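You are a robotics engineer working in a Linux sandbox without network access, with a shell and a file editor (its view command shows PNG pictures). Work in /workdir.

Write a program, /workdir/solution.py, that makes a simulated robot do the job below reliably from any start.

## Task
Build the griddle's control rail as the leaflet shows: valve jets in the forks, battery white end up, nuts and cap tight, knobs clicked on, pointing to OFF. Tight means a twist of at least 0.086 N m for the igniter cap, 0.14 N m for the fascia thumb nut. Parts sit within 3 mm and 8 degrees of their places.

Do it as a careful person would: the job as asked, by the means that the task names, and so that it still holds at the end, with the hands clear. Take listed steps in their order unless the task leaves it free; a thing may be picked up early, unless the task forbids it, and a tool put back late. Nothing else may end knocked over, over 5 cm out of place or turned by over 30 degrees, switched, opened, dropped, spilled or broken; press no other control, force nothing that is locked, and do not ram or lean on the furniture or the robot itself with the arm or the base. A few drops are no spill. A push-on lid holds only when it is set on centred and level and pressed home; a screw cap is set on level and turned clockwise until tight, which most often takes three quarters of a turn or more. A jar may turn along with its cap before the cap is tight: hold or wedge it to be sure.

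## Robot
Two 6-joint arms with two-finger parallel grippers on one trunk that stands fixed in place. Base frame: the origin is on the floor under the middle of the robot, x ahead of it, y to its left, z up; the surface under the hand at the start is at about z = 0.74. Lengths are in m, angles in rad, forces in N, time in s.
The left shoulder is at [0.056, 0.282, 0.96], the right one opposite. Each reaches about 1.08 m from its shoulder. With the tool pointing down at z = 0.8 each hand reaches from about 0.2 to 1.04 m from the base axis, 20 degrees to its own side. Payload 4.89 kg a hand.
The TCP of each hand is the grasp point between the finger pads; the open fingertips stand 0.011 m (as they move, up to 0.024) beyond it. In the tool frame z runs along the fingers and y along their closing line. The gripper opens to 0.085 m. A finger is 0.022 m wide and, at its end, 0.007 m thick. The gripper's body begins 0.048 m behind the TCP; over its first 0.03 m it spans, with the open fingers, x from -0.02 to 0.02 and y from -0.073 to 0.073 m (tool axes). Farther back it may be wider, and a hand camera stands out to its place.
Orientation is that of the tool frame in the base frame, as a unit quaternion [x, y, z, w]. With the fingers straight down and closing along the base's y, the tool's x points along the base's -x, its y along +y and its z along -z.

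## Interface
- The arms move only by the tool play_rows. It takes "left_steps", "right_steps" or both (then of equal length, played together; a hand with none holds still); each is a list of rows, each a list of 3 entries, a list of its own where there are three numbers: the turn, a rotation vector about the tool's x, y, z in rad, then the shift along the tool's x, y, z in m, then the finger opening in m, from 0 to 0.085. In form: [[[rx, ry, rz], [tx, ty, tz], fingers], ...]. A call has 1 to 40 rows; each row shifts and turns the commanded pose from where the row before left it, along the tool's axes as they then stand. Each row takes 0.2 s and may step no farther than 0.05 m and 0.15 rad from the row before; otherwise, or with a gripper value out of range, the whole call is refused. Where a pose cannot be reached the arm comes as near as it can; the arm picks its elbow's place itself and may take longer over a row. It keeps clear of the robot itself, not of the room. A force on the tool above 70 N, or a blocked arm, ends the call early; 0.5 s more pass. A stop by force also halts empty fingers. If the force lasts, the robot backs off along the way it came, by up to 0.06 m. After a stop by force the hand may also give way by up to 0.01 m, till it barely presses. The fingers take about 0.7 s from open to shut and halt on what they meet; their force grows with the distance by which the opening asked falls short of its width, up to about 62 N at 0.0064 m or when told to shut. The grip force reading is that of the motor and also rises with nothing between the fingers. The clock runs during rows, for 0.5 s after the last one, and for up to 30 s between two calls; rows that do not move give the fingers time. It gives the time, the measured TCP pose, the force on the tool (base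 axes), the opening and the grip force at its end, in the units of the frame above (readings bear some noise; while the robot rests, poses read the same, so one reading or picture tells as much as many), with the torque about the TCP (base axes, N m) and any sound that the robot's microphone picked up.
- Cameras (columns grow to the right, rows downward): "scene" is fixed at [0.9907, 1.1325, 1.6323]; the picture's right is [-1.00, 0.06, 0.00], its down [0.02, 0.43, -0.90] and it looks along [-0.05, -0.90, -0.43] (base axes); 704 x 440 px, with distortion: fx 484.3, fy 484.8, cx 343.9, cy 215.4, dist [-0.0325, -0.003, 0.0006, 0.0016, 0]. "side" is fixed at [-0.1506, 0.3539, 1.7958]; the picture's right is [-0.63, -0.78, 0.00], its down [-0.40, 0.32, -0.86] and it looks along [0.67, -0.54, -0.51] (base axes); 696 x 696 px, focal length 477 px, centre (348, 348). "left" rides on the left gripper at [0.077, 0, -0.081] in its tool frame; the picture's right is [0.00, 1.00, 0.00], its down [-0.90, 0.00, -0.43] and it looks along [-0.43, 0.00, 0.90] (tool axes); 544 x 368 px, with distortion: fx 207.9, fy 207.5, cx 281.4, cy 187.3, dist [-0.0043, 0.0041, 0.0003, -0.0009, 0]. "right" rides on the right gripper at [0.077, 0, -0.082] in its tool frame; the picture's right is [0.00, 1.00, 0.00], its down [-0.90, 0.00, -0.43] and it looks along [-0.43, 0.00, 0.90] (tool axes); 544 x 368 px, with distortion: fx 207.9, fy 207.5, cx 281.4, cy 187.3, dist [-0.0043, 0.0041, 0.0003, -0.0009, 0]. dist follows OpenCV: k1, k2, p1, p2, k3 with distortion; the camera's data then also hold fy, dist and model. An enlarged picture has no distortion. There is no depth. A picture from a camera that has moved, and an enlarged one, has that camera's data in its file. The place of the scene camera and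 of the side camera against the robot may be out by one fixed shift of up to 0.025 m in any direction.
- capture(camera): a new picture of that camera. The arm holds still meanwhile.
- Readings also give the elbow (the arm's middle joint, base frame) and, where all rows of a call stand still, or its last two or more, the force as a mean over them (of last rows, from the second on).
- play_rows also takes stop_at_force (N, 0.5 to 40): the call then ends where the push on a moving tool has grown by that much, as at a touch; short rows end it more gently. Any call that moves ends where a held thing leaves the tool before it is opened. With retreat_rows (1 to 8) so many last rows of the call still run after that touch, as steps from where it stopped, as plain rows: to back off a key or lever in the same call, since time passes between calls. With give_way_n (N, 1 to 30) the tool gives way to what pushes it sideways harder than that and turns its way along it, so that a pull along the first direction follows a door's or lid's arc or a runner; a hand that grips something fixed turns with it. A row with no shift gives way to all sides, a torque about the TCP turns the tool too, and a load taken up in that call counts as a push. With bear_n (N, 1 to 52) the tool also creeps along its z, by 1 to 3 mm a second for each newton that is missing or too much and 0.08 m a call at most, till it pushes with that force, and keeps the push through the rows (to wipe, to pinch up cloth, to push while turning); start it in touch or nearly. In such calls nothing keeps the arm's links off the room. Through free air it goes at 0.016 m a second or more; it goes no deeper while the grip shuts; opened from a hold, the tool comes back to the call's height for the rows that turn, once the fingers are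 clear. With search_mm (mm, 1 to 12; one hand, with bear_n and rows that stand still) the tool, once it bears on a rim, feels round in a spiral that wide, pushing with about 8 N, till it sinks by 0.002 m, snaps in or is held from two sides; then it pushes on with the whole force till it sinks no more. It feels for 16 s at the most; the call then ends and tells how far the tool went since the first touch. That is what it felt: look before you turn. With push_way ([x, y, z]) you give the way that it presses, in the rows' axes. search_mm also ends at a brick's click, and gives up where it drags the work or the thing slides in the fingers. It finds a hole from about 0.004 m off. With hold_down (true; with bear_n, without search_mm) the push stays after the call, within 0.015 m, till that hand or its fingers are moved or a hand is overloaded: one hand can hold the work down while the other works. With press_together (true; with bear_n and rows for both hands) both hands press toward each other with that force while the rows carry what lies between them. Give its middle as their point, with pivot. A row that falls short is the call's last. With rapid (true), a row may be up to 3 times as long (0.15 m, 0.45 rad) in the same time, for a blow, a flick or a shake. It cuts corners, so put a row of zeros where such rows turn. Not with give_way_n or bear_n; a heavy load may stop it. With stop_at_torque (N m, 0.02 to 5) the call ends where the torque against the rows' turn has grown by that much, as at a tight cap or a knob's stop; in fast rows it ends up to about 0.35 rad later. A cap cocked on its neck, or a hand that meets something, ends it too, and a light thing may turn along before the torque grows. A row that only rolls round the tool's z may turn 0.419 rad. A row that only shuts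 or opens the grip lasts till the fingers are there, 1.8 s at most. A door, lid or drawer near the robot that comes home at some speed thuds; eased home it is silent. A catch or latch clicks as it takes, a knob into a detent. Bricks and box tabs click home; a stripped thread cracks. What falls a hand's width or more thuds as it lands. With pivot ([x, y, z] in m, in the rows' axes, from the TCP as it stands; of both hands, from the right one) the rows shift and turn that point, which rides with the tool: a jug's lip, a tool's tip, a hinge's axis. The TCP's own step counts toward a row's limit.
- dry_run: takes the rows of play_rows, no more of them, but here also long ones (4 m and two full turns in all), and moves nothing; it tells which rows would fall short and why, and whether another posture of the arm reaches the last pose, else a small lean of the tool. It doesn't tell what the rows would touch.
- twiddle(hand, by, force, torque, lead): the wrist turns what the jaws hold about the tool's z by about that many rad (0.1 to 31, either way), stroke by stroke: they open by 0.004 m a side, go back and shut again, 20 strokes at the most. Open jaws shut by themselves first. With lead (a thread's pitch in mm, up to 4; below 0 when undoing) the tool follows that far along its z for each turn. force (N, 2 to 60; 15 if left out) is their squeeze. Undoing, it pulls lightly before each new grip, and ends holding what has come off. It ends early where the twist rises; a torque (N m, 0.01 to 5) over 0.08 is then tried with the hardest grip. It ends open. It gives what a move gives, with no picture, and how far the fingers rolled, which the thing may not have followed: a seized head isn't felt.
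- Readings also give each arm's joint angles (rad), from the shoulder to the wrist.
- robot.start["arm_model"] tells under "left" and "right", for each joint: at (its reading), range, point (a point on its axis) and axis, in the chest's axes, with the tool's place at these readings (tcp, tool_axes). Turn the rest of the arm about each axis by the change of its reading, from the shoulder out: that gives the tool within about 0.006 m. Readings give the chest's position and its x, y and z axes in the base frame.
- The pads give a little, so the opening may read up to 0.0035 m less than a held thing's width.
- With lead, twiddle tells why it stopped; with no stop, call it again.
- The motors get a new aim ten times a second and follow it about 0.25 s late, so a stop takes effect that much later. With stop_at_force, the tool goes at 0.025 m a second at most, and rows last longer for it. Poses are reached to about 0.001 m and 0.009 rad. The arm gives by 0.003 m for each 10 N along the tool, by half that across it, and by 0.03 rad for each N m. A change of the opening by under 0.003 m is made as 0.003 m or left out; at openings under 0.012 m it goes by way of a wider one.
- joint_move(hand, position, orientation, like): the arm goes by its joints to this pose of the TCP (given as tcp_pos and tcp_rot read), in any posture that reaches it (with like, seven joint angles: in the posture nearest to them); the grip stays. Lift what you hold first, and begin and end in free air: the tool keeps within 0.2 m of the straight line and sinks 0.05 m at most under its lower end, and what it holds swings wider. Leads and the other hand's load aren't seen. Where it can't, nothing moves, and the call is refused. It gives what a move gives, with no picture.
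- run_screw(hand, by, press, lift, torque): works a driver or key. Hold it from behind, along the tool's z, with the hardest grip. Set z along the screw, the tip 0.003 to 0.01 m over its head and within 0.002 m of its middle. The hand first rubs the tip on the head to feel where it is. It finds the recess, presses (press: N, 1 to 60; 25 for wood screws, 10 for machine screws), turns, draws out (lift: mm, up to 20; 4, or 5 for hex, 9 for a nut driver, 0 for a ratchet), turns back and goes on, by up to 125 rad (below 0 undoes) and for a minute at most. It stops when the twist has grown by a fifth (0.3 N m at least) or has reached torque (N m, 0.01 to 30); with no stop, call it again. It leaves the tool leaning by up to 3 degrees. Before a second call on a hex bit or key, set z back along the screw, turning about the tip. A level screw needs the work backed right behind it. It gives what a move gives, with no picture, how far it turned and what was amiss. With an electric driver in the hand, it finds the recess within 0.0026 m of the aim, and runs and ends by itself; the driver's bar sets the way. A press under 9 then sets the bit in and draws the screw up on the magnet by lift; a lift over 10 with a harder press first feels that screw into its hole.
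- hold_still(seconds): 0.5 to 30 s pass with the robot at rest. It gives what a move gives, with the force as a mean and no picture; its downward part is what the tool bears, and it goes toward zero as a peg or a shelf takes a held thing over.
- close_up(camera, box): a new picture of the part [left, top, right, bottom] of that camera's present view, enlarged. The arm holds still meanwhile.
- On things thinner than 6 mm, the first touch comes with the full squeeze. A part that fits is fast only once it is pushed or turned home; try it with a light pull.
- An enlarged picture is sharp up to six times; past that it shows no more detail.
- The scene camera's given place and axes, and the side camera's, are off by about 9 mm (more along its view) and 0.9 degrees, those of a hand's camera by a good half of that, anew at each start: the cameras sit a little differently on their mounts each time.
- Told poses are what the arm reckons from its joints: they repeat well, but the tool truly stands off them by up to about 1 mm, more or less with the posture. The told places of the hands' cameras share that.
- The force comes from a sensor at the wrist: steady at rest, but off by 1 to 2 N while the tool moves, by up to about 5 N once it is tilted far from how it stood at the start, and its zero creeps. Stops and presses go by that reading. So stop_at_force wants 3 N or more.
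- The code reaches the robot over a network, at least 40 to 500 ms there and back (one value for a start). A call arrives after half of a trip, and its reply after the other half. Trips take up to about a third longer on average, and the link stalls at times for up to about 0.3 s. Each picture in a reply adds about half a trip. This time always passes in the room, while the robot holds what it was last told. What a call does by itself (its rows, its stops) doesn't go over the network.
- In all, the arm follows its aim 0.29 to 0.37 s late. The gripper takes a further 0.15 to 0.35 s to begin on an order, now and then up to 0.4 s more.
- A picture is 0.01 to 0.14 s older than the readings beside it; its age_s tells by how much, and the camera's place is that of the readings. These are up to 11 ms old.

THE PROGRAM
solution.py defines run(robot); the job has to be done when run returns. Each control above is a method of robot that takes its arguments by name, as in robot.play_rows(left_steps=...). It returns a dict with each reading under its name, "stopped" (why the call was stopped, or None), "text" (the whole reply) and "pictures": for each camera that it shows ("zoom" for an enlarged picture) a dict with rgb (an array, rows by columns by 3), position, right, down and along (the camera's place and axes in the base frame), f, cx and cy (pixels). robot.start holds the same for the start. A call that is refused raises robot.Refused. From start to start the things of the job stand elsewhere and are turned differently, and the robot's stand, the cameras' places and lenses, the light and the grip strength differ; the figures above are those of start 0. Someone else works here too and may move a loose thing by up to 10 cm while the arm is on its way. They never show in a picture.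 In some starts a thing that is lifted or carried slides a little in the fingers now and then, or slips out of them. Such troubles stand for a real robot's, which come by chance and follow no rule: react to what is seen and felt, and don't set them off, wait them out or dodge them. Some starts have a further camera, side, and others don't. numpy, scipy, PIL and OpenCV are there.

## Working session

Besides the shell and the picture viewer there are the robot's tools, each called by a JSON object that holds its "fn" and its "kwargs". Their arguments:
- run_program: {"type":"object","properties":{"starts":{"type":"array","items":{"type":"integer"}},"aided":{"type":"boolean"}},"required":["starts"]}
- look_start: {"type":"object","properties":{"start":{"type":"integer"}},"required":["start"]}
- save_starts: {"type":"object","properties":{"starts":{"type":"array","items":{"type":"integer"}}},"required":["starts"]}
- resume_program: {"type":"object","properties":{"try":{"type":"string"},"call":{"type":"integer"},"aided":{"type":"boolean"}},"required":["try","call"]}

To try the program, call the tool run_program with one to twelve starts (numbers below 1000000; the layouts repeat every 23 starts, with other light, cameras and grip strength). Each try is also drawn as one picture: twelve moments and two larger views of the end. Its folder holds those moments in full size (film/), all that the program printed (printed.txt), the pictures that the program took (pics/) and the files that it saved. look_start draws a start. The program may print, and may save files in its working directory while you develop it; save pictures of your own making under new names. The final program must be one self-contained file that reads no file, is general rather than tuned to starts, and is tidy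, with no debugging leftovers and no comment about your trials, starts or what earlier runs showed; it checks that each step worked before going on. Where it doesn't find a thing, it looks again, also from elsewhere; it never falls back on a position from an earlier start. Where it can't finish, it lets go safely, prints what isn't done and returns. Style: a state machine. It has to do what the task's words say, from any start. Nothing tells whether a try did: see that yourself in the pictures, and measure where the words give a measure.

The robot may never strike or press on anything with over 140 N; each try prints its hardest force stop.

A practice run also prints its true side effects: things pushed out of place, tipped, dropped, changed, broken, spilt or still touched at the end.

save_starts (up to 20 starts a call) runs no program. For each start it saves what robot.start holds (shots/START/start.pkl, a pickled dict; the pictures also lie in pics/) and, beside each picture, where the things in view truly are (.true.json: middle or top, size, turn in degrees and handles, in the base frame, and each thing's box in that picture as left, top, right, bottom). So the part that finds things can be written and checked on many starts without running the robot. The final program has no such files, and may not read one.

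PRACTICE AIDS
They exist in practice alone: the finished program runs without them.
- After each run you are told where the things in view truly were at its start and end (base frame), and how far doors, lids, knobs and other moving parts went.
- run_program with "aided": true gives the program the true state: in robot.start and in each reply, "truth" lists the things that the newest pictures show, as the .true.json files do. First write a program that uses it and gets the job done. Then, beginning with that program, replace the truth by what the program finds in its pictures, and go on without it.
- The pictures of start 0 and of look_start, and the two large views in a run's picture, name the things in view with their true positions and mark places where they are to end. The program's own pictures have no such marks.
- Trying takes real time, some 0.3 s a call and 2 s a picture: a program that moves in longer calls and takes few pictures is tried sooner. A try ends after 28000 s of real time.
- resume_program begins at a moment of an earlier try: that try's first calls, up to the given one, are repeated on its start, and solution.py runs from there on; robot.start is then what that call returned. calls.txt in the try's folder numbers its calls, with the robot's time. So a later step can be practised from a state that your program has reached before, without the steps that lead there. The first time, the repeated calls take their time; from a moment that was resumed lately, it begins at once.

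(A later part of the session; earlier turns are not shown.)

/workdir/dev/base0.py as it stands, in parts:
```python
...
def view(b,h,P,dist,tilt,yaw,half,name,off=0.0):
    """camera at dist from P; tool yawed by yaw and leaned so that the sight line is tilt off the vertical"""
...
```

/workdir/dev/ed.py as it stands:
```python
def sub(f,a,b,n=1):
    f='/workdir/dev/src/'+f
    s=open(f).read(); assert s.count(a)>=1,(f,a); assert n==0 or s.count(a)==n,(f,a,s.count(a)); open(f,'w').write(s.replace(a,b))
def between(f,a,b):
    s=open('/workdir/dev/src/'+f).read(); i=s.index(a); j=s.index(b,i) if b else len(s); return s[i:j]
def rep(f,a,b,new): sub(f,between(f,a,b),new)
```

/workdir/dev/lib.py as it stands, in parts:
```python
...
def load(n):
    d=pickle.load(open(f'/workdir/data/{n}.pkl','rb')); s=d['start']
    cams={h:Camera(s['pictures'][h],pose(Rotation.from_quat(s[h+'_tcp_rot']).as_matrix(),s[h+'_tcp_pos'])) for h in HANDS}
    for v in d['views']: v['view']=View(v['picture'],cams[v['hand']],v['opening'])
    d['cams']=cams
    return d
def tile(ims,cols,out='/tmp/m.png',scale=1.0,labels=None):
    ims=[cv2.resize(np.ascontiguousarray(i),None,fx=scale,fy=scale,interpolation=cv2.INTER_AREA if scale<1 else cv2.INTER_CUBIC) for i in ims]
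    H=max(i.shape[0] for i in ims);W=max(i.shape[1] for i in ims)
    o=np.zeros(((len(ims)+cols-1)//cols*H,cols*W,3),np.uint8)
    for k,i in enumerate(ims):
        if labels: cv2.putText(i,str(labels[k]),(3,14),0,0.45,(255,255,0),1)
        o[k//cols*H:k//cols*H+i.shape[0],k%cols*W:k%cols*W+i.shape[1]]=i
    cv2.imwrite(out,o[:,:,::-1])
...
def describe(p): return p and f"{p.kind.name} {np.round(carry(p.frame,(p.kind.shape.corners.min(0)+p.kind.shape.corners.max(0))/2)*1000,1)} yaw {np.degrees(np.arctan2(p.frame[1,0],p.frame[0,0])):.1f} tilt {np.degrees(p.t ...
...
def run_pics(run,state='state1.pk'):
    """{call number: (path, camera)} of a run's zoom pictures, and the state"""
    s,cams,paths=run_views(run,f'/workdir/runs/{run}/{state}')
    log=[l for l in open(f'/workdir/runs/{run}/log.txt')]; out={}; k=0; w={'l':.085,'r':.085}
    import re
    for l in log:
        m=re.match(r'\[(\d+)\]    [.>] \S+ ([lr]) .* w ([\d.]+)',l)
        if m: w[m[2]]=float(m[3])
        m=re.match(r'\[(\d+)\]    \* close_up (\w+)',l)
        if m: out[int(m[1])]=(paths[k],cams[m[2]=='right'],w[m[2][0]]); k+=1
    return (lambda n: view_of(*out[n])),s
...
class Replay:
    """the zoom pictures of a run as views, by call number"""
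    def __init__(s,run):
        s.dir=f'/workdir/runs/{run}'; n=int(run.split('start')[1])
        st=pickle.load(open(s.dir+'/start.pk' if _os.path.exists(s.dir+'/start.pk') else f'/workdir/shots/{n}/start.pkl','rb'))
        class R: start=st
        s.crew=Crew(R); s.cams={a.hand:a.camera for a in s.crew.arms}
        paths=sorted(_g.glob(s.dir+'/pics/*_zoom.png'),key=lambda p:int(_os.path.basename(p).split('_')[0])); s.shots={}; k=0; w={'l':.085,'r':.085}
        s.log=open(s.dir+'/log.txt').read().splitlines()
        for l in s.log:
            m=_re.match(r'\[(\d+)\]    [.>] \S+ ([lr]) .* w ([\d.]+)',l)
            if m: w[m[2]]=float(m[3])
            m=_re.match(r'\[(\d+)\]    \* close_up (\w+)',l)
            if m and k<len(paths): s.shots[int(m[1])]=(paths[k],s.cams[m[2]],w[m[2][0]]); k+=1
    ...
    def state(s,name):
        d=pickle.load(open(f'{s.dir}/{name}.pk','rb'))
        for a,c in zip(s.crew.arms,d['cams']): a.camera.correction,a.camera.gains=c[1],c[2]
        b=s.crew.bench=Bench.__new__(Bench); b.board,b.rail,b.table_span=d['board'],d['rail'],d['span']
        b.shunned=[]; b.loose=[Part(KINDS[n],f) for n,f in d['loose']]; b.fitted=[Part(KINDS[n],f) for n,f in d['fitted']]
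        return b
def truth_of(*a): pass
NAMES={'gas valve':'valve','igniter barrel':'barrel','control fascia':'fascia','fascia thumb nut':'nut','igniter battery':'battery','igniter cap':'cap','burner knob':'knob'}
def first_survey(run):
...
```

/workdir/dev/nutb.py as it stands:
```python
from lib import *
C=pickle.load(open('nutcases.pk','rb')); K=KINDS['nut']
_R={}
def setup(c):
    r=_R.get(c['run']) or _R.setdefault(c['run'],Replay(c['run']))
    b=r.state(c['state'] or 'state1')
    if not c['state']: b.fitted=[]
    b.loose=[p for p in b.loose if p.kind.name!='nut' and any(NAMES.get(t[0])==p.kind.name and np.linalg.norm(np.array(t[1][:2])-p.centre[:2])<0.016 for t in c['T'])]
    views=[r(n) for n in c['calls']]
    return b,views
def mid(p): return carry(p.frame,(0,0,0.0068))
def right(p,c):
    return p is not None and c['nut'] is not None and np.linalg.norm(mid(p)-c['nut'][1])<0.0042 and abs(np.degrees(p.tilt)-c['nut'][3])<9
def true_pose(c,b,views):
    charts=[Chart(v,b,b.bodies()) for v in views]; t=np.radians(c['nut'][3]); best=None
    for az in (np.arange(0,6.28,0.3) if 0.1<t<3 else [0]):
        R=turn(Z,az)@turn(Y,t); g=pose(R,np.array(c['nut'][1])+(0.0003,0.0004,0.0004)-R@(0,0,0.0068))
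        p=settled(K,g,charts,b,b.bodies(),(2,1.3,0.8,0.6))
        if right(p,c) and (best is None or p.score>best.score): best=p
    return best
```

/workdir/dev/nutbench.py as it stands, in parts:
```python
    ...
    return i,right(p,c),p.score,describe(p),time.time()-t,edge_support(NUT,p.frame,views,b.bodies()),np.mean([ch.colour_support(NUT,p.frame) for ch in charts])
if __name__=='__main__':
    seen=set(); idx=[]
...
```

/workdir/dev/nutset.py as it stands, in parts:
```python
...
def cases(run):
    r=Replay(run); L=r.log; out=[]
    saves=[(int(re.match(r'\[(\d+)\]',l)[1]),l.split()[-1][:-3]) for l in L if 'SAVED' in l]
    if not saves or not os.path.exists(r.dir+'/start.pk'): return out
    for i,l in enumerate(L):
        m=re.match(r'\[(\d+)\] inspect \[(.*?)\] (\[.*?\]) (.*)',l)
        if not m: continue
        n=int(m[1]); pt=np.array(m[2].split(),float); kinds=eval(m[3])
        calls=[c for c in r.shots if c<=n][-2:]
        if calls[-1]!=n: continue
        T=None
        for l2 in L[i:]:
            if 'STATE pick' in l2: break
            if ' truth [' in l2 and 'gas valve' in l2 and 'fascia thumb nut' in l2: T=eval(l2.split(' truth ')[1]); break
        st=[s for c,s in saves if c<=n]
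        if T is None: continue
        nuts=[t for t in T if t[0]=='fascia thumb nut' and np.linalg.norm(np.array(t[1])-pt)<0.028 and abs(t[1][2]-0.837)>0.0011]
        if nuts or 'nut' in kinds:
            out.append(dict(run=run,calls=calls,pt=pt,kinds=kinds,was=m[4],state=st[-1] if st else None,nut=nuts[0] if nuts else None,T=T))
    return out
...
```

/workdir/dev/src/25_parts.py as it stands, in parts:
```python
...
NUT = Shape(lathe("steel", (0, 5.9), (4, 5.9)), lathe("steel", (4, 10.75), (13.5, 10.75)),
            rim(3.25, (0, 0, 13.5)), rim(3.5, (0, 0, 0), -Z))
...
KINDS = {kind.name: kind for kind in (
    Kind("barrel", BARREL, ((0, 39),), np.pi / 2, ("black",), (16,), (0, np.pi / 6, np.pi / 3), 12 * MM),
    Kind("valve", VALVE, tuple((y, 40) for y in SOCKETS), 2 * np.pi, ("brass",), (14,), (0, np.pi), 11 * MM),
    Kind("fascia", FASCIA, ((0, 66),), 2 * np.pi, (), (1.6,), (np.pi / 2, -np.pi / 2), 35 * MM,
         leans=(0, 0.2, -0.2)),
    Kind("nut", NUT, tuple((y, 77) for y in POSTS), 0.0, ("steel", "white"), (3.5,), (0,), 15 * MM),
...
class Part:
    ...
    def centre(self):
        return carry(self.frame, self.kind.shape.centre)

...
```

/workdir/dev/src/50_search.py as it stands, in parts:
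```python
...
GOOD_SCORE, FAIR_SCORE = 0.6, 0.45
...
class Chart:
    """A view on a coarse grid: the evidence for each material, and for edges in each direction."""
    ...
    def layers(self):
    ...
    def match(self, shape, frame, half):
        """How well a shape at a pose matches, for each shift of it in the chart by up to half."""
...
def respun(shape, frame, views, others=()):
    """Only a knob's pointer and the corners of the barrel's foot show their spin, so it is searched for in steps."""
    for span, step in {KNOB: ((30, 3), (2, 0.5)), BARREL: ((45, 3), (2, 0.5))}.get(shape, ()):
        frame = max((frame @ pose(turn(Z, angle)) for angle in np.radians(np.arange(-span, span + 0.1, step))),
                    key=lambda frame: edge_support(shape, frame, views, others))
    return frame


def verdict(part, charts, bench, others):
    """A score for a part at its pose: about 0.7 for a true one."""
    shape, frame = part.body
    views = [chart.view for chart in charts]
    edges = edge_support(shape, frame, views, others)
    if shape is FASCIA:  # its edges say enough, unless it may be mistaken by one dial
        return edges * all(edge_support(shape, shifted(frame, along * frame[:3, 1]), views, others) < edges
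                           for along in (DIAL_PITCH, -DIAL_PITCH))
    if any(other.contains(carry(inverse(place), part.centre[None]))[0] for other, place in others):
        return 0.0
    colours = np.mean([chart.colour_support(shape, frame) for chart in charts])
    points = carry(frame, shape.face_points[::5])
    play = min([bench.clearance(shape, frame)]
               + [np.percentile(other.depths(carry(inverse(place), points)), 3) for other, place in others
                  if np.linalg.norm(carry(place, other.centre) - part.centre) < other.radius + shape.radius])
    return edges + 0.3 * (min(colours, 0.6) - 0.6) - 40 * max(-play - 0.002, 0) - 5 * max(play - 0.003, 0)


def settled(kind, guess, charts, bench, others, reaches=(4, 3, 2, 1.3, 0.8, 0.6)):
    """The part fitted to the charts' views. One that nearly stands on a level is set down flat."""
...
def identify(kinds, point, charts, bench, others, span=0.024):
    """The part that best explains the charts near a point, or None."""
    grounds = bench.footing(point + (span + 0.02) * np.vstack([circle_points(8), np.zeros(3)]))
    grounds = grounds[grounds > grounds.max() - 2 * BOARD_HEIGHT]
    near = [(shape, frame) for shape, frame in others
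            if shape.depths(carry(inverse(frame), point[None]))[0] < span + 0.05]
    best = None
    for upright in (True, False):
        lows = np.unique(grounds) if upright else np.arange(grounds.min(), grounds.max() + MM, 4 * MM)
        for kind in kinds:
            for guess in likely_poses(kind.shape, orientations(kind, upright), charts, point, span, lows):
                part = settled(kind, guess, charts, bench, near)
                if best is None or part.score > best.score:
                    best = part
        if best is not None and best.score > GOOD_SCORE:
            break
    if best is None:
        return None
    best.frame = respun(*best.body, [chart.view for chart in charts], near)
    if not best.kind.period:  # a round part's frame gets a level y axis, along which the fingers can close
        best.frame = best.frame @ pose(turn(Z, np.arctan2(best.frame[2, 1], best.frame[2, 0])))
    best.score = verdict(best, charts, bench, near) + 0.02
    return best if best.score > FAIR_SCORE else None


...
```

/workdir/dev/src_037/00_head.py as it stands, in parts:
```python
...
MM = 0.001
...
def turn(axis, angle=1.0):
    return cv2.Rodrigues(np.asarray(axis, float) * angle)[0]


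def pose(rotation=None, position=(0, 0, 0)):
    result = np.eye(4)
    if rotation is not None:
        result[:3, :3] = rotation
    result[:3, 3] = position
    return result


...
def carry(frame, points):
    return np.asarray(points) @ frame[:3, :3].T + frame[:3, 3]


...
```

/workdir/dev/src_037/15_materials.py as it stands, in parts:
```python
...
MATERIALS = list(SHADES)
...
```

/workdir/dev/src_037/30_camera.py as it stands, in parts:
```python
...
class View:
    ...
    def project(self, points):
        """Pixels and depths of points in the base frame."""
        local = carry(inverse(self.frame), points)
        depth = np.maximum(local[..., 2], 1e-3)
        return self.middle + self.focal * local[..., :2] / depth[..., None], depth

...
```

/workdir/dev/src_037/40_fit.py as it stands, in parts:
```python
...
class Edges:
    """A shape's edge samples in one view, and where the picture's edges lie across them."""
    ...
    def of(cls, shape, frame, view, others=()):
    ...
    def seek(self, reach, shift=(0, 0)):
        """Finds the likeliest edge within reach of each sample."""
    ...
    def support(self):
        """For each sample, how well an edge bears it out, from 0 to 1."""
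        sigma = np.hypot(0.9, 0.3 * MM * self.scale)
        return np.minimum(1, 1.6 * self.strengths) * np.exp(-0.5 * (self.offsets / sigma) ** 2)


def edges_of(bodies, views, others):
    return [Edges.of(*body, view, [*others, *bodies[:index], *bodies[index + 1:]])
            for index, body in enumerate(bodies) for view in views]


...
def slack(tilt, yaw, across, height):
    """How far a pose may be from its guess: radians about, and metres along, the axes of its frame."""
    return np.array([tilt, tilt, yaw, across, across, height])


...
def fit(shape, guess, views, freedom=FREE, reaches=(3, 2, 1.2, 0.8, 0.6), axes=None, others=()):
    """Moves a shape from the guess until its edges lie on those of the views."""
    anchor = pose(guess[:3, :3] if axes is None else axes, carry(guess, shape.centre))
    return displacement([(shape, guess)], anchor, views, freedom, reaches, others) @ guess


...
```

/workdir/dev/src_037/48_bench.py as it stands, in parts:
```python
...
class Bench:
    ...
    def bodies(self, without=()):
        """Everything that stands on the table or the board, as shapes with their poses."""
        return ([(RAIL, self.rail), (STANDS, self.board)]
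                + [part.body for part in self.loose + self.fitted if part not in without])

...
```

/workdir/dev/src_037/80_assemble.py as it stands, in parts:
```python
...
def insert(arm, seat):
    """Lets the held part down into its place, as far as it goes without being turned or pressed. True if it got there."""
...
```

```bash
cd /workdir/dev; cat > _z.py <<'E'
from nutb import *
TR={i:f for i,f,s in pickle.load(open('nuttrue.pk','rb'))}
ims=[]
for i in (451,452,242):
    c=C[i]; b,views=setup(c); charts=[Chart(v,b,b.bodies()) for v in views]
    p=identify([K],c['pt'],charts,b,b.bodies())
    for name,f in (('true',TR[i]),('found',p.frame)):
        row=[]
        for ch in charts:
            tot=ch.match(NUT,f,1).max(); sv=ch.layers.copy(); ch.layers[6:]=0; e=ch.match(NUT,f,1).max(); ch.layers[:]=sv; row+=[e,tot-e]
        print(i,name,np.round(row,3),round(verdict(Part(K,f),charts,b,b.bodies()),2))
    for ch in charts:
        cpx=(ch.view.project(carry(TR[i],NUT.centre)[None])[0][0]*ch.zoom).astype(int); sl=np.s_[cpx[1]-18:cpx[1]+18,cpx[0]-18:cpx[0]+18]
        e=ch.layers[:6,70:-70,70:-70].max(0)[sl]; ev=ch.evidence[MATERIALS.index('steel')][sl]
        rgb=cv2.resize(ch.view.rgb,ch.size,interpolation=cv2.INTER_AREA)[sl]
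        ims+=[cv2.resize(x,(230,230),interpolation=cv2.INTER_NEAREST) for x in (rgb,np.dstack([np.clip(e*400,0,255).astype(np.uint8)]*3),np.dstack([np.clip(ev*127+127,0,255).astype(np.uint8)]*3))]
tile(ims,6)
E
python3 _z.py; cat src/30_camera.py | sed -n 1,101p
```

```text
451 true [ 0.269 -0.012  0.271  0.039] 0.71
451 found [0.121 0.062 0.251 0.062] 0.48
452 true [ 0.28  -0.001  0.238  0.048] 0.68
452 found [0.181 0.119 0.272 0.073] 0.51
242 true [ 0.16  -0.011  0.187  0.009] 0.69
242 found [0.143 0.006 0.196 0.006] 0.45

# --------------------------------------------------------------------------
# Cameras
# --------------------------------------------------------------------------

def told_pose(picture):
    axes = np.array([picture["right"], picture["down"], picture["along"]], float).T
    return pose(Rotation.from_matrix(axes).as_matrix(), picture["position"])


class Camera:
    """A hand's camera, with the measured correction of its mount and the gains that undo its colour cast."""

    def __init__(self, picture, tool):
        self.mount = inverse(tool) @ told_pose(picture)
        self.correction, self.gains = np.eye(4), np.ones(3)
        self.focal, self.middle = picture["f"], np.array([picture["cx"], picture["cy"]])
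        self.size = np.array(picture["rgb"].shape[1::-1])

    def box_round(self, tool, points):
        """The part of the camera's view that holds the points."""
        local = carry(inverse(tool @ self.mount @ self.correction), points)
        pixels = np.clip(self.middle + self.focal * local[:, :2] / np.maximum(local[:, 2:], 0.02), 0, self.size)
        half = max(np.max(np.ptp(pixels, axis=0) / self.size), 1 / 6) * self.size / 2
        middle = np.clip((pixels.min(axis=0) + pixels.max(axis=0)) / 2, half, self.size - half)
        return np.round(np.concatenate([middle - half, middle + half])).astype(int).tolist()

    def tool_for(self, centre, distance, heading, slant, lean=0.0):
        """The tool pose from which the camera sees a point at that distance, heading and angle off the vertical."""
        rotation = turn(Z, heading) @ TOOL_DOWN @ turn(Y, -lean)
        sight = turn(Z, heading) @ [np.sin(slant), 0, -np.cos(slant)]
        return pose(rotation, centre - distance * sight - rotation @ self.mount[:3, 3])


class View:
    """One undistorted picture with the place it was taken from."""

    def __init__(self, picture, camera, opening):
        self.rgb = np.ascontiguousarray(picture["rgb"])
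        self.camera, self.opening = camera, opening
        self.told = told_pose(picture)
        self.tool = self.told @ inverse(camera.mount)
        self.focal = float(picture["f"])
        self.middle = np.array([picture["cx"], picture["cy"]]) - 0.5
        self.size = np.array(self.rgb.shape[1::-1])
        self.tones = cv2.GaussianBlur(np.log(self.rgb.astype(np.float32) + BLACK_LEVEL), (0, 0), 0.7)
        self.blockers = [(gripper_shape(opening, fingers_only=True), self.tool)]

    @property
    def frame(self):
        return self.told @ self.camera.correction

    @property
    def eye(self):
        return self.frame[:3, 3]

    def project(self, points):
        """Pixels and depths of points in the base frame."""
        local = carry(inverse(self.frame), points)
        depth = np.maximum(local[..., 2], 1e-3)
        return self.middle + self.focal * local[..., :2] / depth[..., None], depth

    def on_level(self, pixels, level):
        """Where the pixels' lines of sight meet a level plane."""
        pixels = np.asarray(pixels, float)
        rays = np.concatenate([(pixels - self.middle) / self.focal, np.ones(pixels.shape[:-1] + (1,))], axis=-1)
        rays = rays @ self.frame[:3, :3].T
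        return self.eye + rays * (level - self.eye[2]) / np.minimum(rays[..., 2:], -1e-3)

    def shows(self, points, border=3, others=()):
        """Whether points lie in the picture and behind neither the gripper nor other things."""
        pixels, _ = self.project(points)
        shown = np.all((pixels > border) & (pixels < self.size - 1 - border), axis=1)
        for shape, frame in [*self.blockers, *others]:
            back = inverse(frame)
            shown[shown] = ~shape.hides(carry(back, points[shown]), carry(back, self.eye))
        return shown

    def balanced(self):
        """The picture without colour cast, at an even exposure."""
        rgb = (self.rgb * self.camera.gains).astype(np.float32)
        return rgb * (BOARD_GREY / max(np.percentile(rgb[::3, ::3, 1], 65), 1.0))

    def outlines(self, things, zoom=1.0):
        """A mask of the pixels that shapes at their poses cover."""
        mask = np.zeros(np.round(self.size[::-1] * zoom).astype(int), np.uint8)
        for shape, frame in things:
            for solid in shape.solids:
                pixels, depth = self.project(carry(frame, solid.corners))
                if depth.min() > 0.01:
                    corners = np.clip((pixels + 0.5) * zoom - 0.5, -4000, 4000)
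                    cv2.fillConvexPoly(mask, cv2.convexHull(np.round(corners * 4).astype(np.int32)), 1, shift=2)
        return mask

    @staticmethod
    def sample(image, pixels):
        pixels = np.asarray(pixels, np.float32)
        grid = pixels if pixels.ndim == 3 else pixels[None]
        values = cv2.remap(image, grid[..., 0], grid[..., 1], cv2.INTER_LINEAR, borderMode=cv2.BORDER_REPLICATE)
        return values if pixels.ndim == 3 else values[0]
```

View /tmp/m.png

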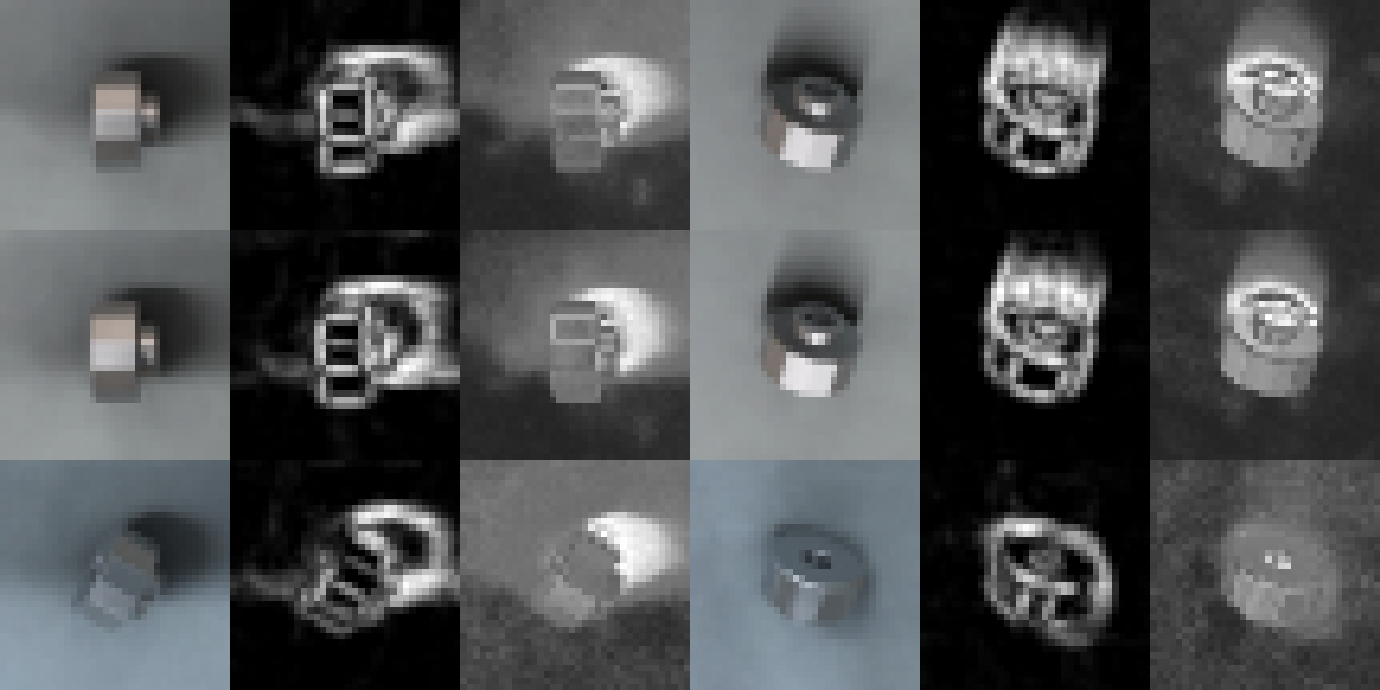

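```bash
cd /workdir/dev; cat > allset.py <<'E'
from lib import *
import re,os,glob
SEAT=dict(valve=.823,barrel=.818,battery=.829,cap=.848,nut=.837,knob=.846,fascia=.824)
def loose(T): return [(NAMES[t[0]],np.array(t[1]),t[3]) for t in T if t[0] in NAMES and abs(t[1][2]-SEAT[NAMES[t[0]]])>0.0011 and t[1][2]>0.7]
def cases(run):
    r=Replay(run); L=r.log; out=[]; sv=[]
    saves=[(int(re.match(r'\[(\d+)\]',l)[1]),l.split()[-1][:-3]) for l in L if 'SAVED' in l]
    if not saves or not os.path.exists(r.dir+'/start.pk'): return out,sv
    def truth(i):
        for l2 in L[i:]:
            if 'STATE pick' in l2: return None
            if ' truth [' in l2 and 'gas valve' in l2 and 'fascia thumb nut' in l2: return eval(l2.split(' truth ')[1])
    seen=set()
    for i,l in enumerate(L):
        m=re.match(r'\[(\d+)\] STATE look_round',l)
        if m and (T:=truth(i)):
            n=int(m[1]); st=[s for c,s in saves if c<=n]
            sv.append(dict(run=run,calls=[c for c in r.shots if c>n][:5],state=st[-1] if st else None,T=T,loose=loose(T)))
        m=re.match(r'\[(\d+)\] inspect \[(.*?)\] (\[.*?\]) (.*)',l)
        if not m: continue
        n=int(m[1]); pt=np.array(m[2].split(),float); calls=[c for c in r.shots if c<=n][-2:]
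        if calls[-1]!=n or n in seen or not (T:=truth(i)): continue
        seen.add(n); st=[s for c,s in saves if c<=n]
        near=sorted((t for t in loose(T) if t[0]!='fascia' and np.linalg.norm((t[1]-pt)[:2])<0.028),key=lambda t:np.linalg.norm((t[1]-pt)[:2]))
        out.append(dict(run=run,calls=calls,pt=pt,kinds=eval(m[3]),was=m[4],state=st[-1] if st else None,part=near[0] if near else None,T=T))
    return out,sv
if __name__=='__main__':
    C=[];S=[]
    for d in sorted(glob.glob('/workdir/runs/0[2-9]*')):
        run=os.path.basename(d)
        if run[:3] not in ('020','021','025','029','030','031','032','034','035','036'):
            try: a,b=cases(run); C+=a; S+=b
            except Exception as e: print(run,repr(e))
    pickle.dump((C,S),open('allcases.pk','wb'))
    import collections; print(len(C),len(S),collections.Counter((c['part'][0],c['part'][2]>5) for c in C if c['part']))
E
python3 allset.py; cat > bench.py <<'E'
from lib import *
import multiprocessing as mp, collections, os
if os.environ.get('PATCH'): exec(open(os.environ['PATCH']).read())
C,S=pickle.load(open('allcases.pk','rb')); _R={}
def setup(c,skip):
    r=_R.get(c['run']) or _R.setdefault(c['run'],Replay(c['run']))
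    b=r.state(c['state'] or 'state1')
    if not c['state']: b.fitted=[]
    b.loose=[p for p in b.loose if not skip(p) and any(NAMES.get(t[0])==p.kind.name and np.linalg.norm(np.array(t[1][:2])-p.centre[:2])<0.016 for t in c['T'])]
    return b,[r(n) for n in c['calls']]
def mid(p): return carry(p.frame,(p.kind.shape.corners.min(0)+p.kind.shape.corners.max(0))/2)
def one(i):
    c=C[i]; t=c['part']; b,views=setup(c,lambda p: p.kind.name=='nut' or t and np.linalg.norm((p.centre-t[1])[:2])<0.018)
    charts=[Chart(v,b,b.bodies()) for v in views]; t0=time.time()
    p=identify([KINDS[t[0] if t else 'nut']],c['pt'],charts,b,b.bodies())
    ok=bool(p and t and np.linalg.norm(mid(p)-t[1])<(0.0042 if t[0]=='nut' else 0.006) and abs(np.degrees(p.tilt)-t[2])<9)
    return i,ok,p.score if p else 0,describe(p),time.time()-t0
def survey(i):
    c=S[i]; b,views=setup(c,lambda p:p.kind.name!='fascia'); charts=[Chart(v,b,b.bodies()) for v in views]
    seeds=[s for ch in charts for s in ch.seeds()]; out=[]
    for t in c['loose']:
        if t[0]!='fascia': out.append((max([s.promise for s in seeds if np.linalg.norm((s.point-t[1])[:2])<0.024 and KINDS[t[0]] in s.kinds],default=0),i,t))
    return out,[s.promise for s in seeds if KINDS['nut'] in s.kinds and all(np.linalg.norm((s.point-t[1])[:2])>0.03 for t in c['loose'])]
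if __name__=='__main__':
    what=sys.argv[1]
    with mp.Pool(2) as P:
        if what=='seeds':
            res=P.map(survey,[i for i,c in enumerate(S) if c['state'] or i%2==0],chunksize=3); T=sorted((x for r in res for x in r[0]),key=lambda x:x[0]); F=np.concatenate([r[1] for r in res])
            N=np.array([x[0] for x in T if x[2][0]=='nut'])
            print('surveys',len(res),'parts',len(T),'nuts',len(N),np.percentile(N,[1,3,10,50]).round(2),'false per survey',[round((F>x).sum()/len(res),1) for x in (.1,.22,.3,.45)])
            for p,i,t in T[:int(sys.argv[2])]: print('  ',round(p,2),i,S[i]['run'],S[i]['calls'][0],t)
        else:
            if what=='nut': idx=[i for i,c in enumerate(C) if (c['part'] and c['part'][0]=='nut' and (c['part'][2]>5 or i%3==0 or not c['was'].startswith('nut') or float(c['was'].split()[-1])<0.66)) or (not c['part'] and 'nut' in c['kinds'] and (c['was'].startswith('nut') or i%8==0))]
            else: idx=[i for i,c in enumerate(C) if c['part'] and c['part'][0]!='nut' and (c['part'][2]>5 or i%12==0)]
            res=P.map(one,idx,chunksize=3); pos=[r for r in res if C[r[0]]['part']]; neg=[r for r in res if not C[r[0]]['part']]
            print('pos',len(pos),'right',sum(r[1] for r in pos),'right&good',sum(r[1] and r[2]>GOOD_SCORE for r in pos),'time',np.mean([r[4] for r in res]).round(2),'neg',len(neg),'fair',sum(r[2]>0 for r in neg))
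            for r in pos:
                if not r[1] or r[2]<0.61: c=C[r[0]]; print('  P',r[0],c['run'],c['part'],r[1],r[3])
            for r in sorted(neg,key=lambda r:-r[2])[:3]: print('  N',r[0],C[r[0]]['run'],r[3])
E
export OMP_NUM_THREADS=1 OPENBLAS_NUM_THREADS=1; time python3 bench.py seeds 14; time timeout 400 python3 bench.py other
```

```text
1306 226 Counter({('valve', False): 300, ('knob', False): 277, ('nut', False): 138, ('barrel', False): 76, ('battery', False): 68, ('knob', True): 57, ('cap', False): 53, ('nut', True): 42, ('valve', True): 31, ('cap', True): 24, ('battery', True): 13, ('barrel', True): 2})
surveys 181 parts 1405 nuts 240 [0.   0.53 0.75 1.  ] false per survey [np.float64(13.1), np.float64(8.4), np.float64(6.1), np.float64(3.4)]
   0 49 024_start36 181 ('valve', array([1.047, 0.314, 0.753]), 111)
   0 50 024_start36 269 ('valve', array([1.047, 0.314, 0.753]), 111)
   0 52 024_start36 315 ('valve', array([1.047, 0.314, 0.753]), 111)
   0 53 024_start36 337 ('valve', array([1.047, 0.314, 0.753]), 111)
   0 54 024_start36 361 ('valve', array([1.047, 0.314, 0.753]), 111)
   0 58 024_start37 104 ('barrel', array([0.69 , 0.429, 0.778]), 0)
   0 139 028_start54 282 ('nut', array([0.795, 0.03 , 0.841]), 0)
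   0 140 028_start54 377 ('nut', array([0.795, 0.03 , 0.841]), 0)
   0 141 028_start54 476 ('nut', array([0.795, 0.03 , 0.84 ]), 0)
   0 142 028_start54 545 ('nut', array([0.795, 0.03 , 0.84 ]), 0)
   0 143 028_start54 614 ('nut', array([0.795, 0.03 , 0.839]), 0)
   0 144 028_start54 640 ('nut', array([0.795, 0.03 , 0.839]), 0)
   0.19 56 024_start36 394 ('valve', array([1.047, 0.314, 0.753]), 111)
   0.42 218 037_start132 270 ('battery', array([ 0.682, -0.105,  0.777]), 0)
pos 189 right 189 right&good 189 time 2.26 neg 0 fair 0
  P 77 022_start14 ('knob', array([ 0.712, -0.182,  0.767]), 109) True knob [ 713.1 -181.7  765.6] yaw -173.7 tilt 110.9 s 0.60
real	2m40.281s
user	4m59.694s
sys	0m9.094s

real	3m47.116s
user	7m13.242s
sys	0m0.769s
```

```bash
cd /workdir/dev; export OMP_NUM_THREADS=1 OPENBLAS_NUM_THREADS=1; cat > /tmp/p.py <<'E'
import os
SH=float(os.environ.get('SH',0)); KNEE=float(os.environ.get('KNEE',0.045)); ST=float(os.environ.get('ST',1))
def layers(self):
    tones = cv2.resize(self.view.tones, 2 * self.size, interpolation=cv2.INTER_AREA)
    across, down = (cv2.Sobel(tones, cv2.CV_32F, *order, scale=0.125) for order in ((1, 0), (0, 1)))
    if SH: across, down = (g - SH*cv2.GaussianBlur(g,(0,0),2.0) for g in (across,down))
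    doubled = np.mean((across + 1j * down) ** 2, axis=2)
    slope = np.sqrt(np.abs(doubled))
    strength = slope ** 2 / (slope ** 2 + KNEE ** 2)
    edges = []
    for direction in np.arange(self.DIRECTIONS) * np.pi / self.DIRECTIONS:
        layer = strength * np.maximum(0, np.cos(np.angle(doubled) - 2 * direction)) ** 2
        layer = cv2.GaussianBlur(cv2.resize(layer.astype(np.float32), self.size, interpolation=cv2.INTER_AREA), (0, 0), 0.7)
        edges.append((layer - 0.7 * cv2.blur(layer, (13, 13))) * np.where(self.known, 0.4, 1) * ~self.hidden)
    layers = np.concatenate([edges, self.evidence]).astype(np.float32)
    layers[6+MATERIALS.index('steel')]*=ST
    return np.pad(layers, ((0, 0), (self.BORDER,) * 2, (self.BORDER,) * 2))
Chart.layers=functools.cached_property(layers); Chart.layers.__set_name__(Chart,'layers')
E
for v in "ST=0" "SH=1 KNEE=0.025" "ST=0 SH=1 KNEE=0.025" "ST=0 SH=0.8 KNEE=0.02"; do echo "== $v"; env PATCH=/tmp/p.py $v python3 bench.py nut; done
```

```text
== ST=0
pos 91 right 88 right&good 88 time 0.6 neg 46 fair 12
  P 675 028_start54 ('nut', array([0.795, 0.03 , 0.841]), 0) False nut [816.1  36.7 766.5] yaw 0.2 tilt 107.3 s 0.47
  P 990 037_start117 ('nut', array([0.66 , 0.022, 0.759]), 180) False nut [660.7  22.6 755.3] yaw 104.1 tilt 2.5 s 0.64
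  P 1193 037_start120 ('nut', array([ 0.626, -0.057,  0.751]), 90) False nut [625.3 -52.7 751. ] yaw 103.4 tilt 87.1 s 0.66
  N 672 028_start54 nut [ 761.1 -304.1  766.9] yaw 177.7 tilt 115.8 s 0.53
  N 680 028_start54 nut [ 783.9 -361.5  761.7] yaw -169.5 tilt 25.2 s 0.49
  N 453 026_start45 nut [ 815.9 -108.9  763.8] yaw 179.8 tilt 90.6 s 0.49
== SH=1 KNEE=0.025
pos 91 right 89 right&good 89 time 0.62 neg 46 fair 9
  P 675 028_start54 ('nut', array([0.795, 0.03 , 0.841]), 0) False None
  P 859 033_start106 ('nut', array([0.637, 0.024, 0.751]), 90) True nut [637.8  25.5 750.7] yaw -177.8 tilt 94.0 s 0.61
  P 990 037_start117 ('nut', array([0.66 , 0.022, 0.759]), 180) False nut [660.7  22.6 755.3] yaw 104.1 tilt 2.5 s 0.64
  N 680 028_start54 nut [ 786.2 -360.8  763. ] yaw -164.0 tilt 10.1 s 0.60
  N 714 028_start61 nut [833.7 152.  763.4] yaw -179.5 tilt 93.5 s 0.60
  N 672 028_start54 nut [ 760.8 -300.6  768.1] yaw 178.0 tilt 115.2 s 0.54
== ST=0 SH=1 KNEE=0.025
pos 91 right 88 right&good 88 time 0.59 neg 46 fair 9
  P 675 028_start54 ('nut', array([0.795, 0.03 , 0.841]), 0) False None
  P 990 037_start117 ('nut', array([0.66 , 0.022, 0.759]), 180) False nut [660.7  22.6 755.3] yaw 104.1 tilt 2.5 s 0.64
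  P 1005 037_start117 ('nut', array([0.66 , 0.022, 0.759]), 180) False nut [660.5  22.5 755. ] yaw 91.4 tilt 2.0 s 0.63
  N 680 028_start54 nut [ 777.4 -359.1  765.9] yaw -176.0 tilt 123.0 s 0.56
  N 672 028_start54 nut [ 760.3 -302.5  768.6] yaw 178.7 tilt 115.8 s 0.54
  N 714 028_start61 nut [833.8 150.4 761.6] yaw -179.8 tilt 94.3 s 0.54
== ST=0 SH=0.8 KNEE=0.02
pos 91 right 87 right&good 87 time 0.59 neg 46 fair 9
  P 675 028_start54 ('nut', array([0.795, 0.03 , 0.841]), 0) False None
  P 990 037_start117 ('nut', array([0.66 , 0.022, 0.759]), 180) False nut [660.7  22.6 755.3] yaw 104.1 tilt 2.5 s 0.64
  P 1005 037_start117 ('nut', array([0.66 , 0.022, 0.759]), 180) False nut [660.5  22.5 755. ] yaw 91.4 tilt 2.0 s 0.63
  P 1194 037_start120 ('nut', array([ 0.626, -0.057,  0.751]), 90) False nut [625.8 -52.6 750. ] yaw 103.8 tilt 85.6 s 0.61
  N 680 028_start54 nut [ 777.  -362.3  766.7] yaw -177.8 tilt 122.5 s 0.60
  N 714 028_start61 nut [833.8 150.4 761.6] yaw -179.8 tilt 94.3 s 0.54
  N 672 028_start54 nut [ 761.1 -304.1  766.9] yaw 177.7 tilt 115.8 s 0.53
```

```bash
cd /workdir/dev; export OMP_NUM_THREADS=1 OPENBLAS_NUM_THREADS=1; grep -h "truth \[" ../runs/0[23]*/log.txt | grep -o "'fascia thumb nut', \[[^]]*0.83[67]\], [-0-9.]*, [0-9]*" | awk '{print $NF}' | sort | uniq -c; cat > _z.py <<'E'
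from bench import *
K=KINDS['nut']; FLIP=pose(turn(X,np.pi),(0,0,17.5*MM))
def ev(frame,views,others,th=0.4):
    frame=fit(NUT,frame,views,slack(.03,1e-4,.001,.001),(1,0.6),others=others)
    return sum((m.seek(0.7*MM).support()-th).sum() for m in edges_of([(NUT,frame)],views,others))
def true_pose(t,b,views):
    charts=[Chart(v,b,b.bodies()) for v in views]; a=np.radians(t[2]); best=None
    for az in (np.arange(0,6.28,0.26) if 0.1<a<3 else [0]):
        R=turn(Z,az)@turn(Y,a); g=pose(R,t[1]+(0.0003,0.0004,0.0004)-R@(0,0,0.0068))
        p=settled(K,g,charts,b,b.bodies(),(3,2,1.3,0.8,0.6))
        if np.linalg.norm((mid(p)-t[1])[:2])<0.0025 and abs(np.degrees(p.tilt)-t[2])<9 and (best is None or p.score>best.score): best=p
    return best
def f(i):
    c=C[i]; t=c['part']; b,views=setup(c,lambda p:p.kind.name=='nut'); p=true_pose(t,b,views)
    if p is None: return None
    return i,t[2],p.score,[ev(p.frame,views,b.bodies(),th)-ev(p.frame@FLIP,views,b.bodies(),th) for th in (.3,.4,.5)],p.frame
with mp.Pool(2) as P: R=list(filter(None,P.map(f,[i for i,c in enumerate(C) if c['part'] and c['part'][0]=='nut'])))
pickle.dump(R,open('nuttrue.pk','wb'))
print(len(R),np.percentile([r[2] for r in R],[1,5,25,50]))
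for sel in (lambda r:r[1]<5,lambda r:r[1]>5):
    A=[r for r in R if sel(r)]
    for r in sorted(A,key=lambda r:r[3][1])[:8]: print(r[0],r[1],round(r[2],2),np.round(r[3],1))
    print('median',np.median([r[3] for r in A],axis=0))
E
python3 _z.py
```

```text
    365 0
180 [0.6175 0.6846 0.743  0.7773]
675 0 0.02 [4.2 4.6 5. ]
298 0 0.7 [17.5 25.8 34.1]
26 0 0.72 [22.6 31.  39.4]
1 0 0.79 [30.9 38.5 46.1]
1262 0 0.75 [32.6 40.3 48. ]
535 0 0.77 [34.3 42.5 50.7]
17 0 0.75 [34.3 42.6 50.9]
84 0 0.83 [34.7 42.6 50.5]
median [41.0948 49.4247 57.625 ]
1194 90 0.62 [14.6 12.   9.4]
1193 90 0.68 [18.6 15.9 13.2]
323 90 0.72 [19.6 19.7 19.8]
176 90 0.74 [20.7 23.7 26.7]
500 90 0.8 [25.3 28.3 31.3]
574 90 0.68 [25.1 28.4 31.7]
859 90 0.71 [26.7 30.  33.3]
1046 90 0.76 [32.6 30.2 27.8]
median [34.9867 38.5957 36.1542]
```

```bash
cd /workdir/dev; export OMP_NUM_THREADS=1 OPENBLAS_NUM_THREADS=1; python3 - <<'E'
import sys; sys.path.insert(0,'/workdir/dev')
from ed import *
sub('50_search.py','''def verdict(part,''','''def right_end_up(frame, views, others):
    """A nut's pose or its reverse, whichever has the collar on the side where the views show it."""
    def evidence(frame):
        frame = fit(NUT, frame, views, slack(0.03, 1e-4, MM, MM), (1, 0.6), others=others)
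        return sum(np.sum(match.seek(0.7 * MM).support() - 0.4) for match in edges_of([(NUT, frame)], views, others))

    return max(frame, frame @ pose(turn(X, np.pi), (0, 0, 17.5 * MM)), key=evidence)


def verdict(part,''')
sub('50_search.py','''    best.frame = respun(*best.body, [chart.view for chart in charts], near)
''','''    views = [chart.view for chart in charts]
    if best.kind.shape is NUT:
        best = settled(best.kind, right_end_up(best.frame, views, near), charts, bench, near, (1.3, 0.8, 0.6))
    best.frame = respun(*best.body, views, near)
''')
E
for v in "ST=0" "ST=0 SH=0.7 KNEE=0.03"; do echo "== $v"; env PATCH=/tmp/p.py $v python3 bench.py nut; env PATCH=/tmp/p.py $v python3 bench.py seeds 18 | grep -v 024_start36; done
```

```text
== ST=0
pos 91 right 89 right&good 89 time 0.64 neg 46 fair 10
  P 675 028_start54 ('nut', array([0.795, 0.03 , 0.841]), 0) False nut [816.2  36.9 766.6] yaw 0.5 tilt 106.8 s 0.52
  P 706 028_start61 ('nut', array([ 0.744, -0.262,  0.759]), 0) True nut [ 743.9 -263.2  758.6] yaw 140.7 tilt 0.0 s 0.61
  P 1194 037_start120 ('nut', array([ 0.626, -0.057,  0.751]), 90) False nut [626.  -52.5 749.5] yaw 103.6 tilt 86.2 s 0.59
  N 672 028_start54 nut [ 761.  -304.2  767. ] yaw 178.3 tilt 115.6 s 0.53
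  N 680 028_start54 nut [ 783.8 -361.5  761.8] yaw -170.6 tilt 25.3 s 0.49
  N 466 026_start45 nut [810.8 -69.4 765.3] yaw 179.6 tilt 116.3 s 0.49
surveys 181 parts 1405 nuts 240 [0.   0.47 0.71 1.  ] false per survey [np.float64(18.1), np.float64(9.1), np.float64(5.9), np.float64(3.1)]
   0 58 024_start37 104 ('barrel', array([0.69 , 0.429, 0.778]), 0)
   0 139 028_start54 282 ('nut', array([0.795, 0.03 , 0.841]), 0)
   0 140 028_start54 377 ('nut', array([0.795, 0.03 , 0.841]), 0)
   0 141 028_start54 476 ('nut', array([0.795, 0.03 , 0.84 ]), 0)
   0 142 028_start54 545 ('nut', array([0.795, 0.03 , 0.84 ]), 0)
   0 143 028_start54 614 ('nut', array([0.795, 0.03 , 0.839]), 0)
   0 144 028_start54 640 ('nut', array([0.795, 0.03 , 0.839]), 0)
   0.41 162 033_start103 3 ('nut', array([ 0.649, -0.123,  0.759]), 0)
   0.42 218 037_start132 270 ('battery', array([ 0.682, -0.105,  0.777]), 0)
   0.46 198 037_start117 972 ('battery', array([ 0.708, -0.1  ,  0.777]), 0)
   0.46 219 037_start132 324 ('battery', array([ 0.682, -0.105,  0.777]), 0)
   0.46 216 037_start132 3 ('battery', array([ 0.682, -0.105,  0.777]), 0)
== ST=0 SH=0.7 KNEE=0.03
pos 91 right 88 right&good 88 time 0.64 neg 46 fair 10
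  P 675 028_start54 ('nut', array([0.795, 0.03 , 0.841]), 0) False nut [815.9  37.  766.3] yaw 0.1 tilt 108.5 s 0.45
  P 706 028_start61 ('nut', array([ 0.744, -0.262,  0.759]), 0) True nut [ 743.9 -263.2  758.6] yaw 140.7 tilt 0.0 s 0.61
  P 1193 037_start120 ('nut', array([ 0.626, -0.057,  0.751]), 90) False nut [625.3 -52.7 751. ] yaw 103.4 tilt 87.1 s 0.66
  P 1194 037_start120 ('nut', array([ 0.626, -0.057,  0.751]), 90) False nut [625.8 -52.5 749.8] yaw 103.6 tilt 85.9 s 0.59
  N 680 028_start54 nut [ 777.  -362.3  766.7] yaw -177.9 tilt 122.6 s 0.61
  N 714 028_start61 nut [833.7 151.3 763.2] yaw -179.5 tilt 93.3 s 0.58
  N 672 028_start54 nut [ 761.  -304.2  767. ] yaw 178.3 tilt 115.6 s 0.53
surveys 181 parts 1405 nuts 240 [0.   0.4  0.58 0.94] false per survey [np.float64(12.1), np.float64(7.0), np.float64(4.8), np.float64(2.8)]
   0 58 024_start37 104 ('barrel', array([0.69 , 0.429, 0.778]), 0)
   0 139 028_start54 282 ('nut', array([0.795, 0.03 , 0.841]), 0)
   0 140 028_start54 377 ('nut', array([0.795, 0.03 , 0.841]), 0)
   0 141 028_start54 476 ('nut', array([0.795, 0.03 , 0.84 ]), 0)
   0 142 028_start54 545 ('nut', array([0.795, 0.03 , 0.84 ]), 0)
   0 143 028_start54 614 ('nut', array([0.795, 0.03 , 0.839]), 0)
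   0 144 028_start54 640 ('nut', array([0.795, 0.03 , 0.839]), 0)
   0.3 162 033_start103 3 ('nut', array([ 0.649, -0.123,  0.759]), 0)
   0.4 106 026_start45 542 ('nut', array([0.783, 0.11 , 0.763]), 90)
   0.41 101 026_start45 360 ('nut', array([0.784, 0.11 , 0.763]), 90)
   0.41 102 026_start45 419 ('nut', array([0.784, 0.111, 0.763]), 90)
   0.42 218 037_start132 270 ('battery', array([ 0.682, -0.105,  0.777]), 0)
```

```bash
cd /workdir/dev; export OMP_NUM_THREADS=1 OPENBLAS_NUM_THREADS=1; cat > _z.py <<'E'
from bench import *
K=KINDS['nut']; TR={r[0]:r[4] for r in pickle.load(open('nuttrue.pk','rb'))}; ims=[]
def crop(v,f,g,half=19):
    c,z=v.project(carry(f,NUT.centre)[None]); s=v.focal/z[0]*MM; k=340/(2*half*s)
    M=np.array([[k,0,170-k*c[0,0]],[0,k,170-k*c[0,1]]]); im=cv2.warpAffine(np.ascontiguousarray(v.rgb),M,(340,340),flags=cv2.INTER_CUBIC)
    e=Edges.of(NUT,g,v).seek(0.7*MM)
    for p,s in zip(e.pixels@M[:,:2].T+M[:,2],e.support()): cv2.circle(im,tuple(np.round(p).astype(int)),2,(0,255,0) if s>.5 else (255,0,255),-1)
    return im
for i in (1193,1194):
    c=C[i]; b,views=setup(c,lambda p:p.kind.name=='nut'); charts=[Chart(v,b,b.bodies()) for v in views]
    p=identify([K],c['pt'],charts,b,b.bodies()); print(describe(p),p.frame[:3,2],TR[i][:3,2],verdict(Part(K,TR[i]),charts,b,b.bodies()))
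    ims+=[crop(v,TR[i],g) for g in (TR[i],p.frame) for v in views]
tile(ims,4)
E
PATCH=/tmp/p.py ST=0 SH=0.7 KNEE=0.03 python3 _z.py
```

```text
nut [625.3 -52.7 751. ] yaw 103.4 tilt 87.1 s 0.66 [ 0.231  -0.9716  0.0508] [-0.2373  0.9705 -0.0416] 0.6782066859667337
nut [625.8 -52.5 749.8] yaw 103.6 tilt 85.9 s 0.59 [ 0.2342 -0.9696  0.0707] [-0.231   0.9707 -0.0654] 0.615900922492761
```

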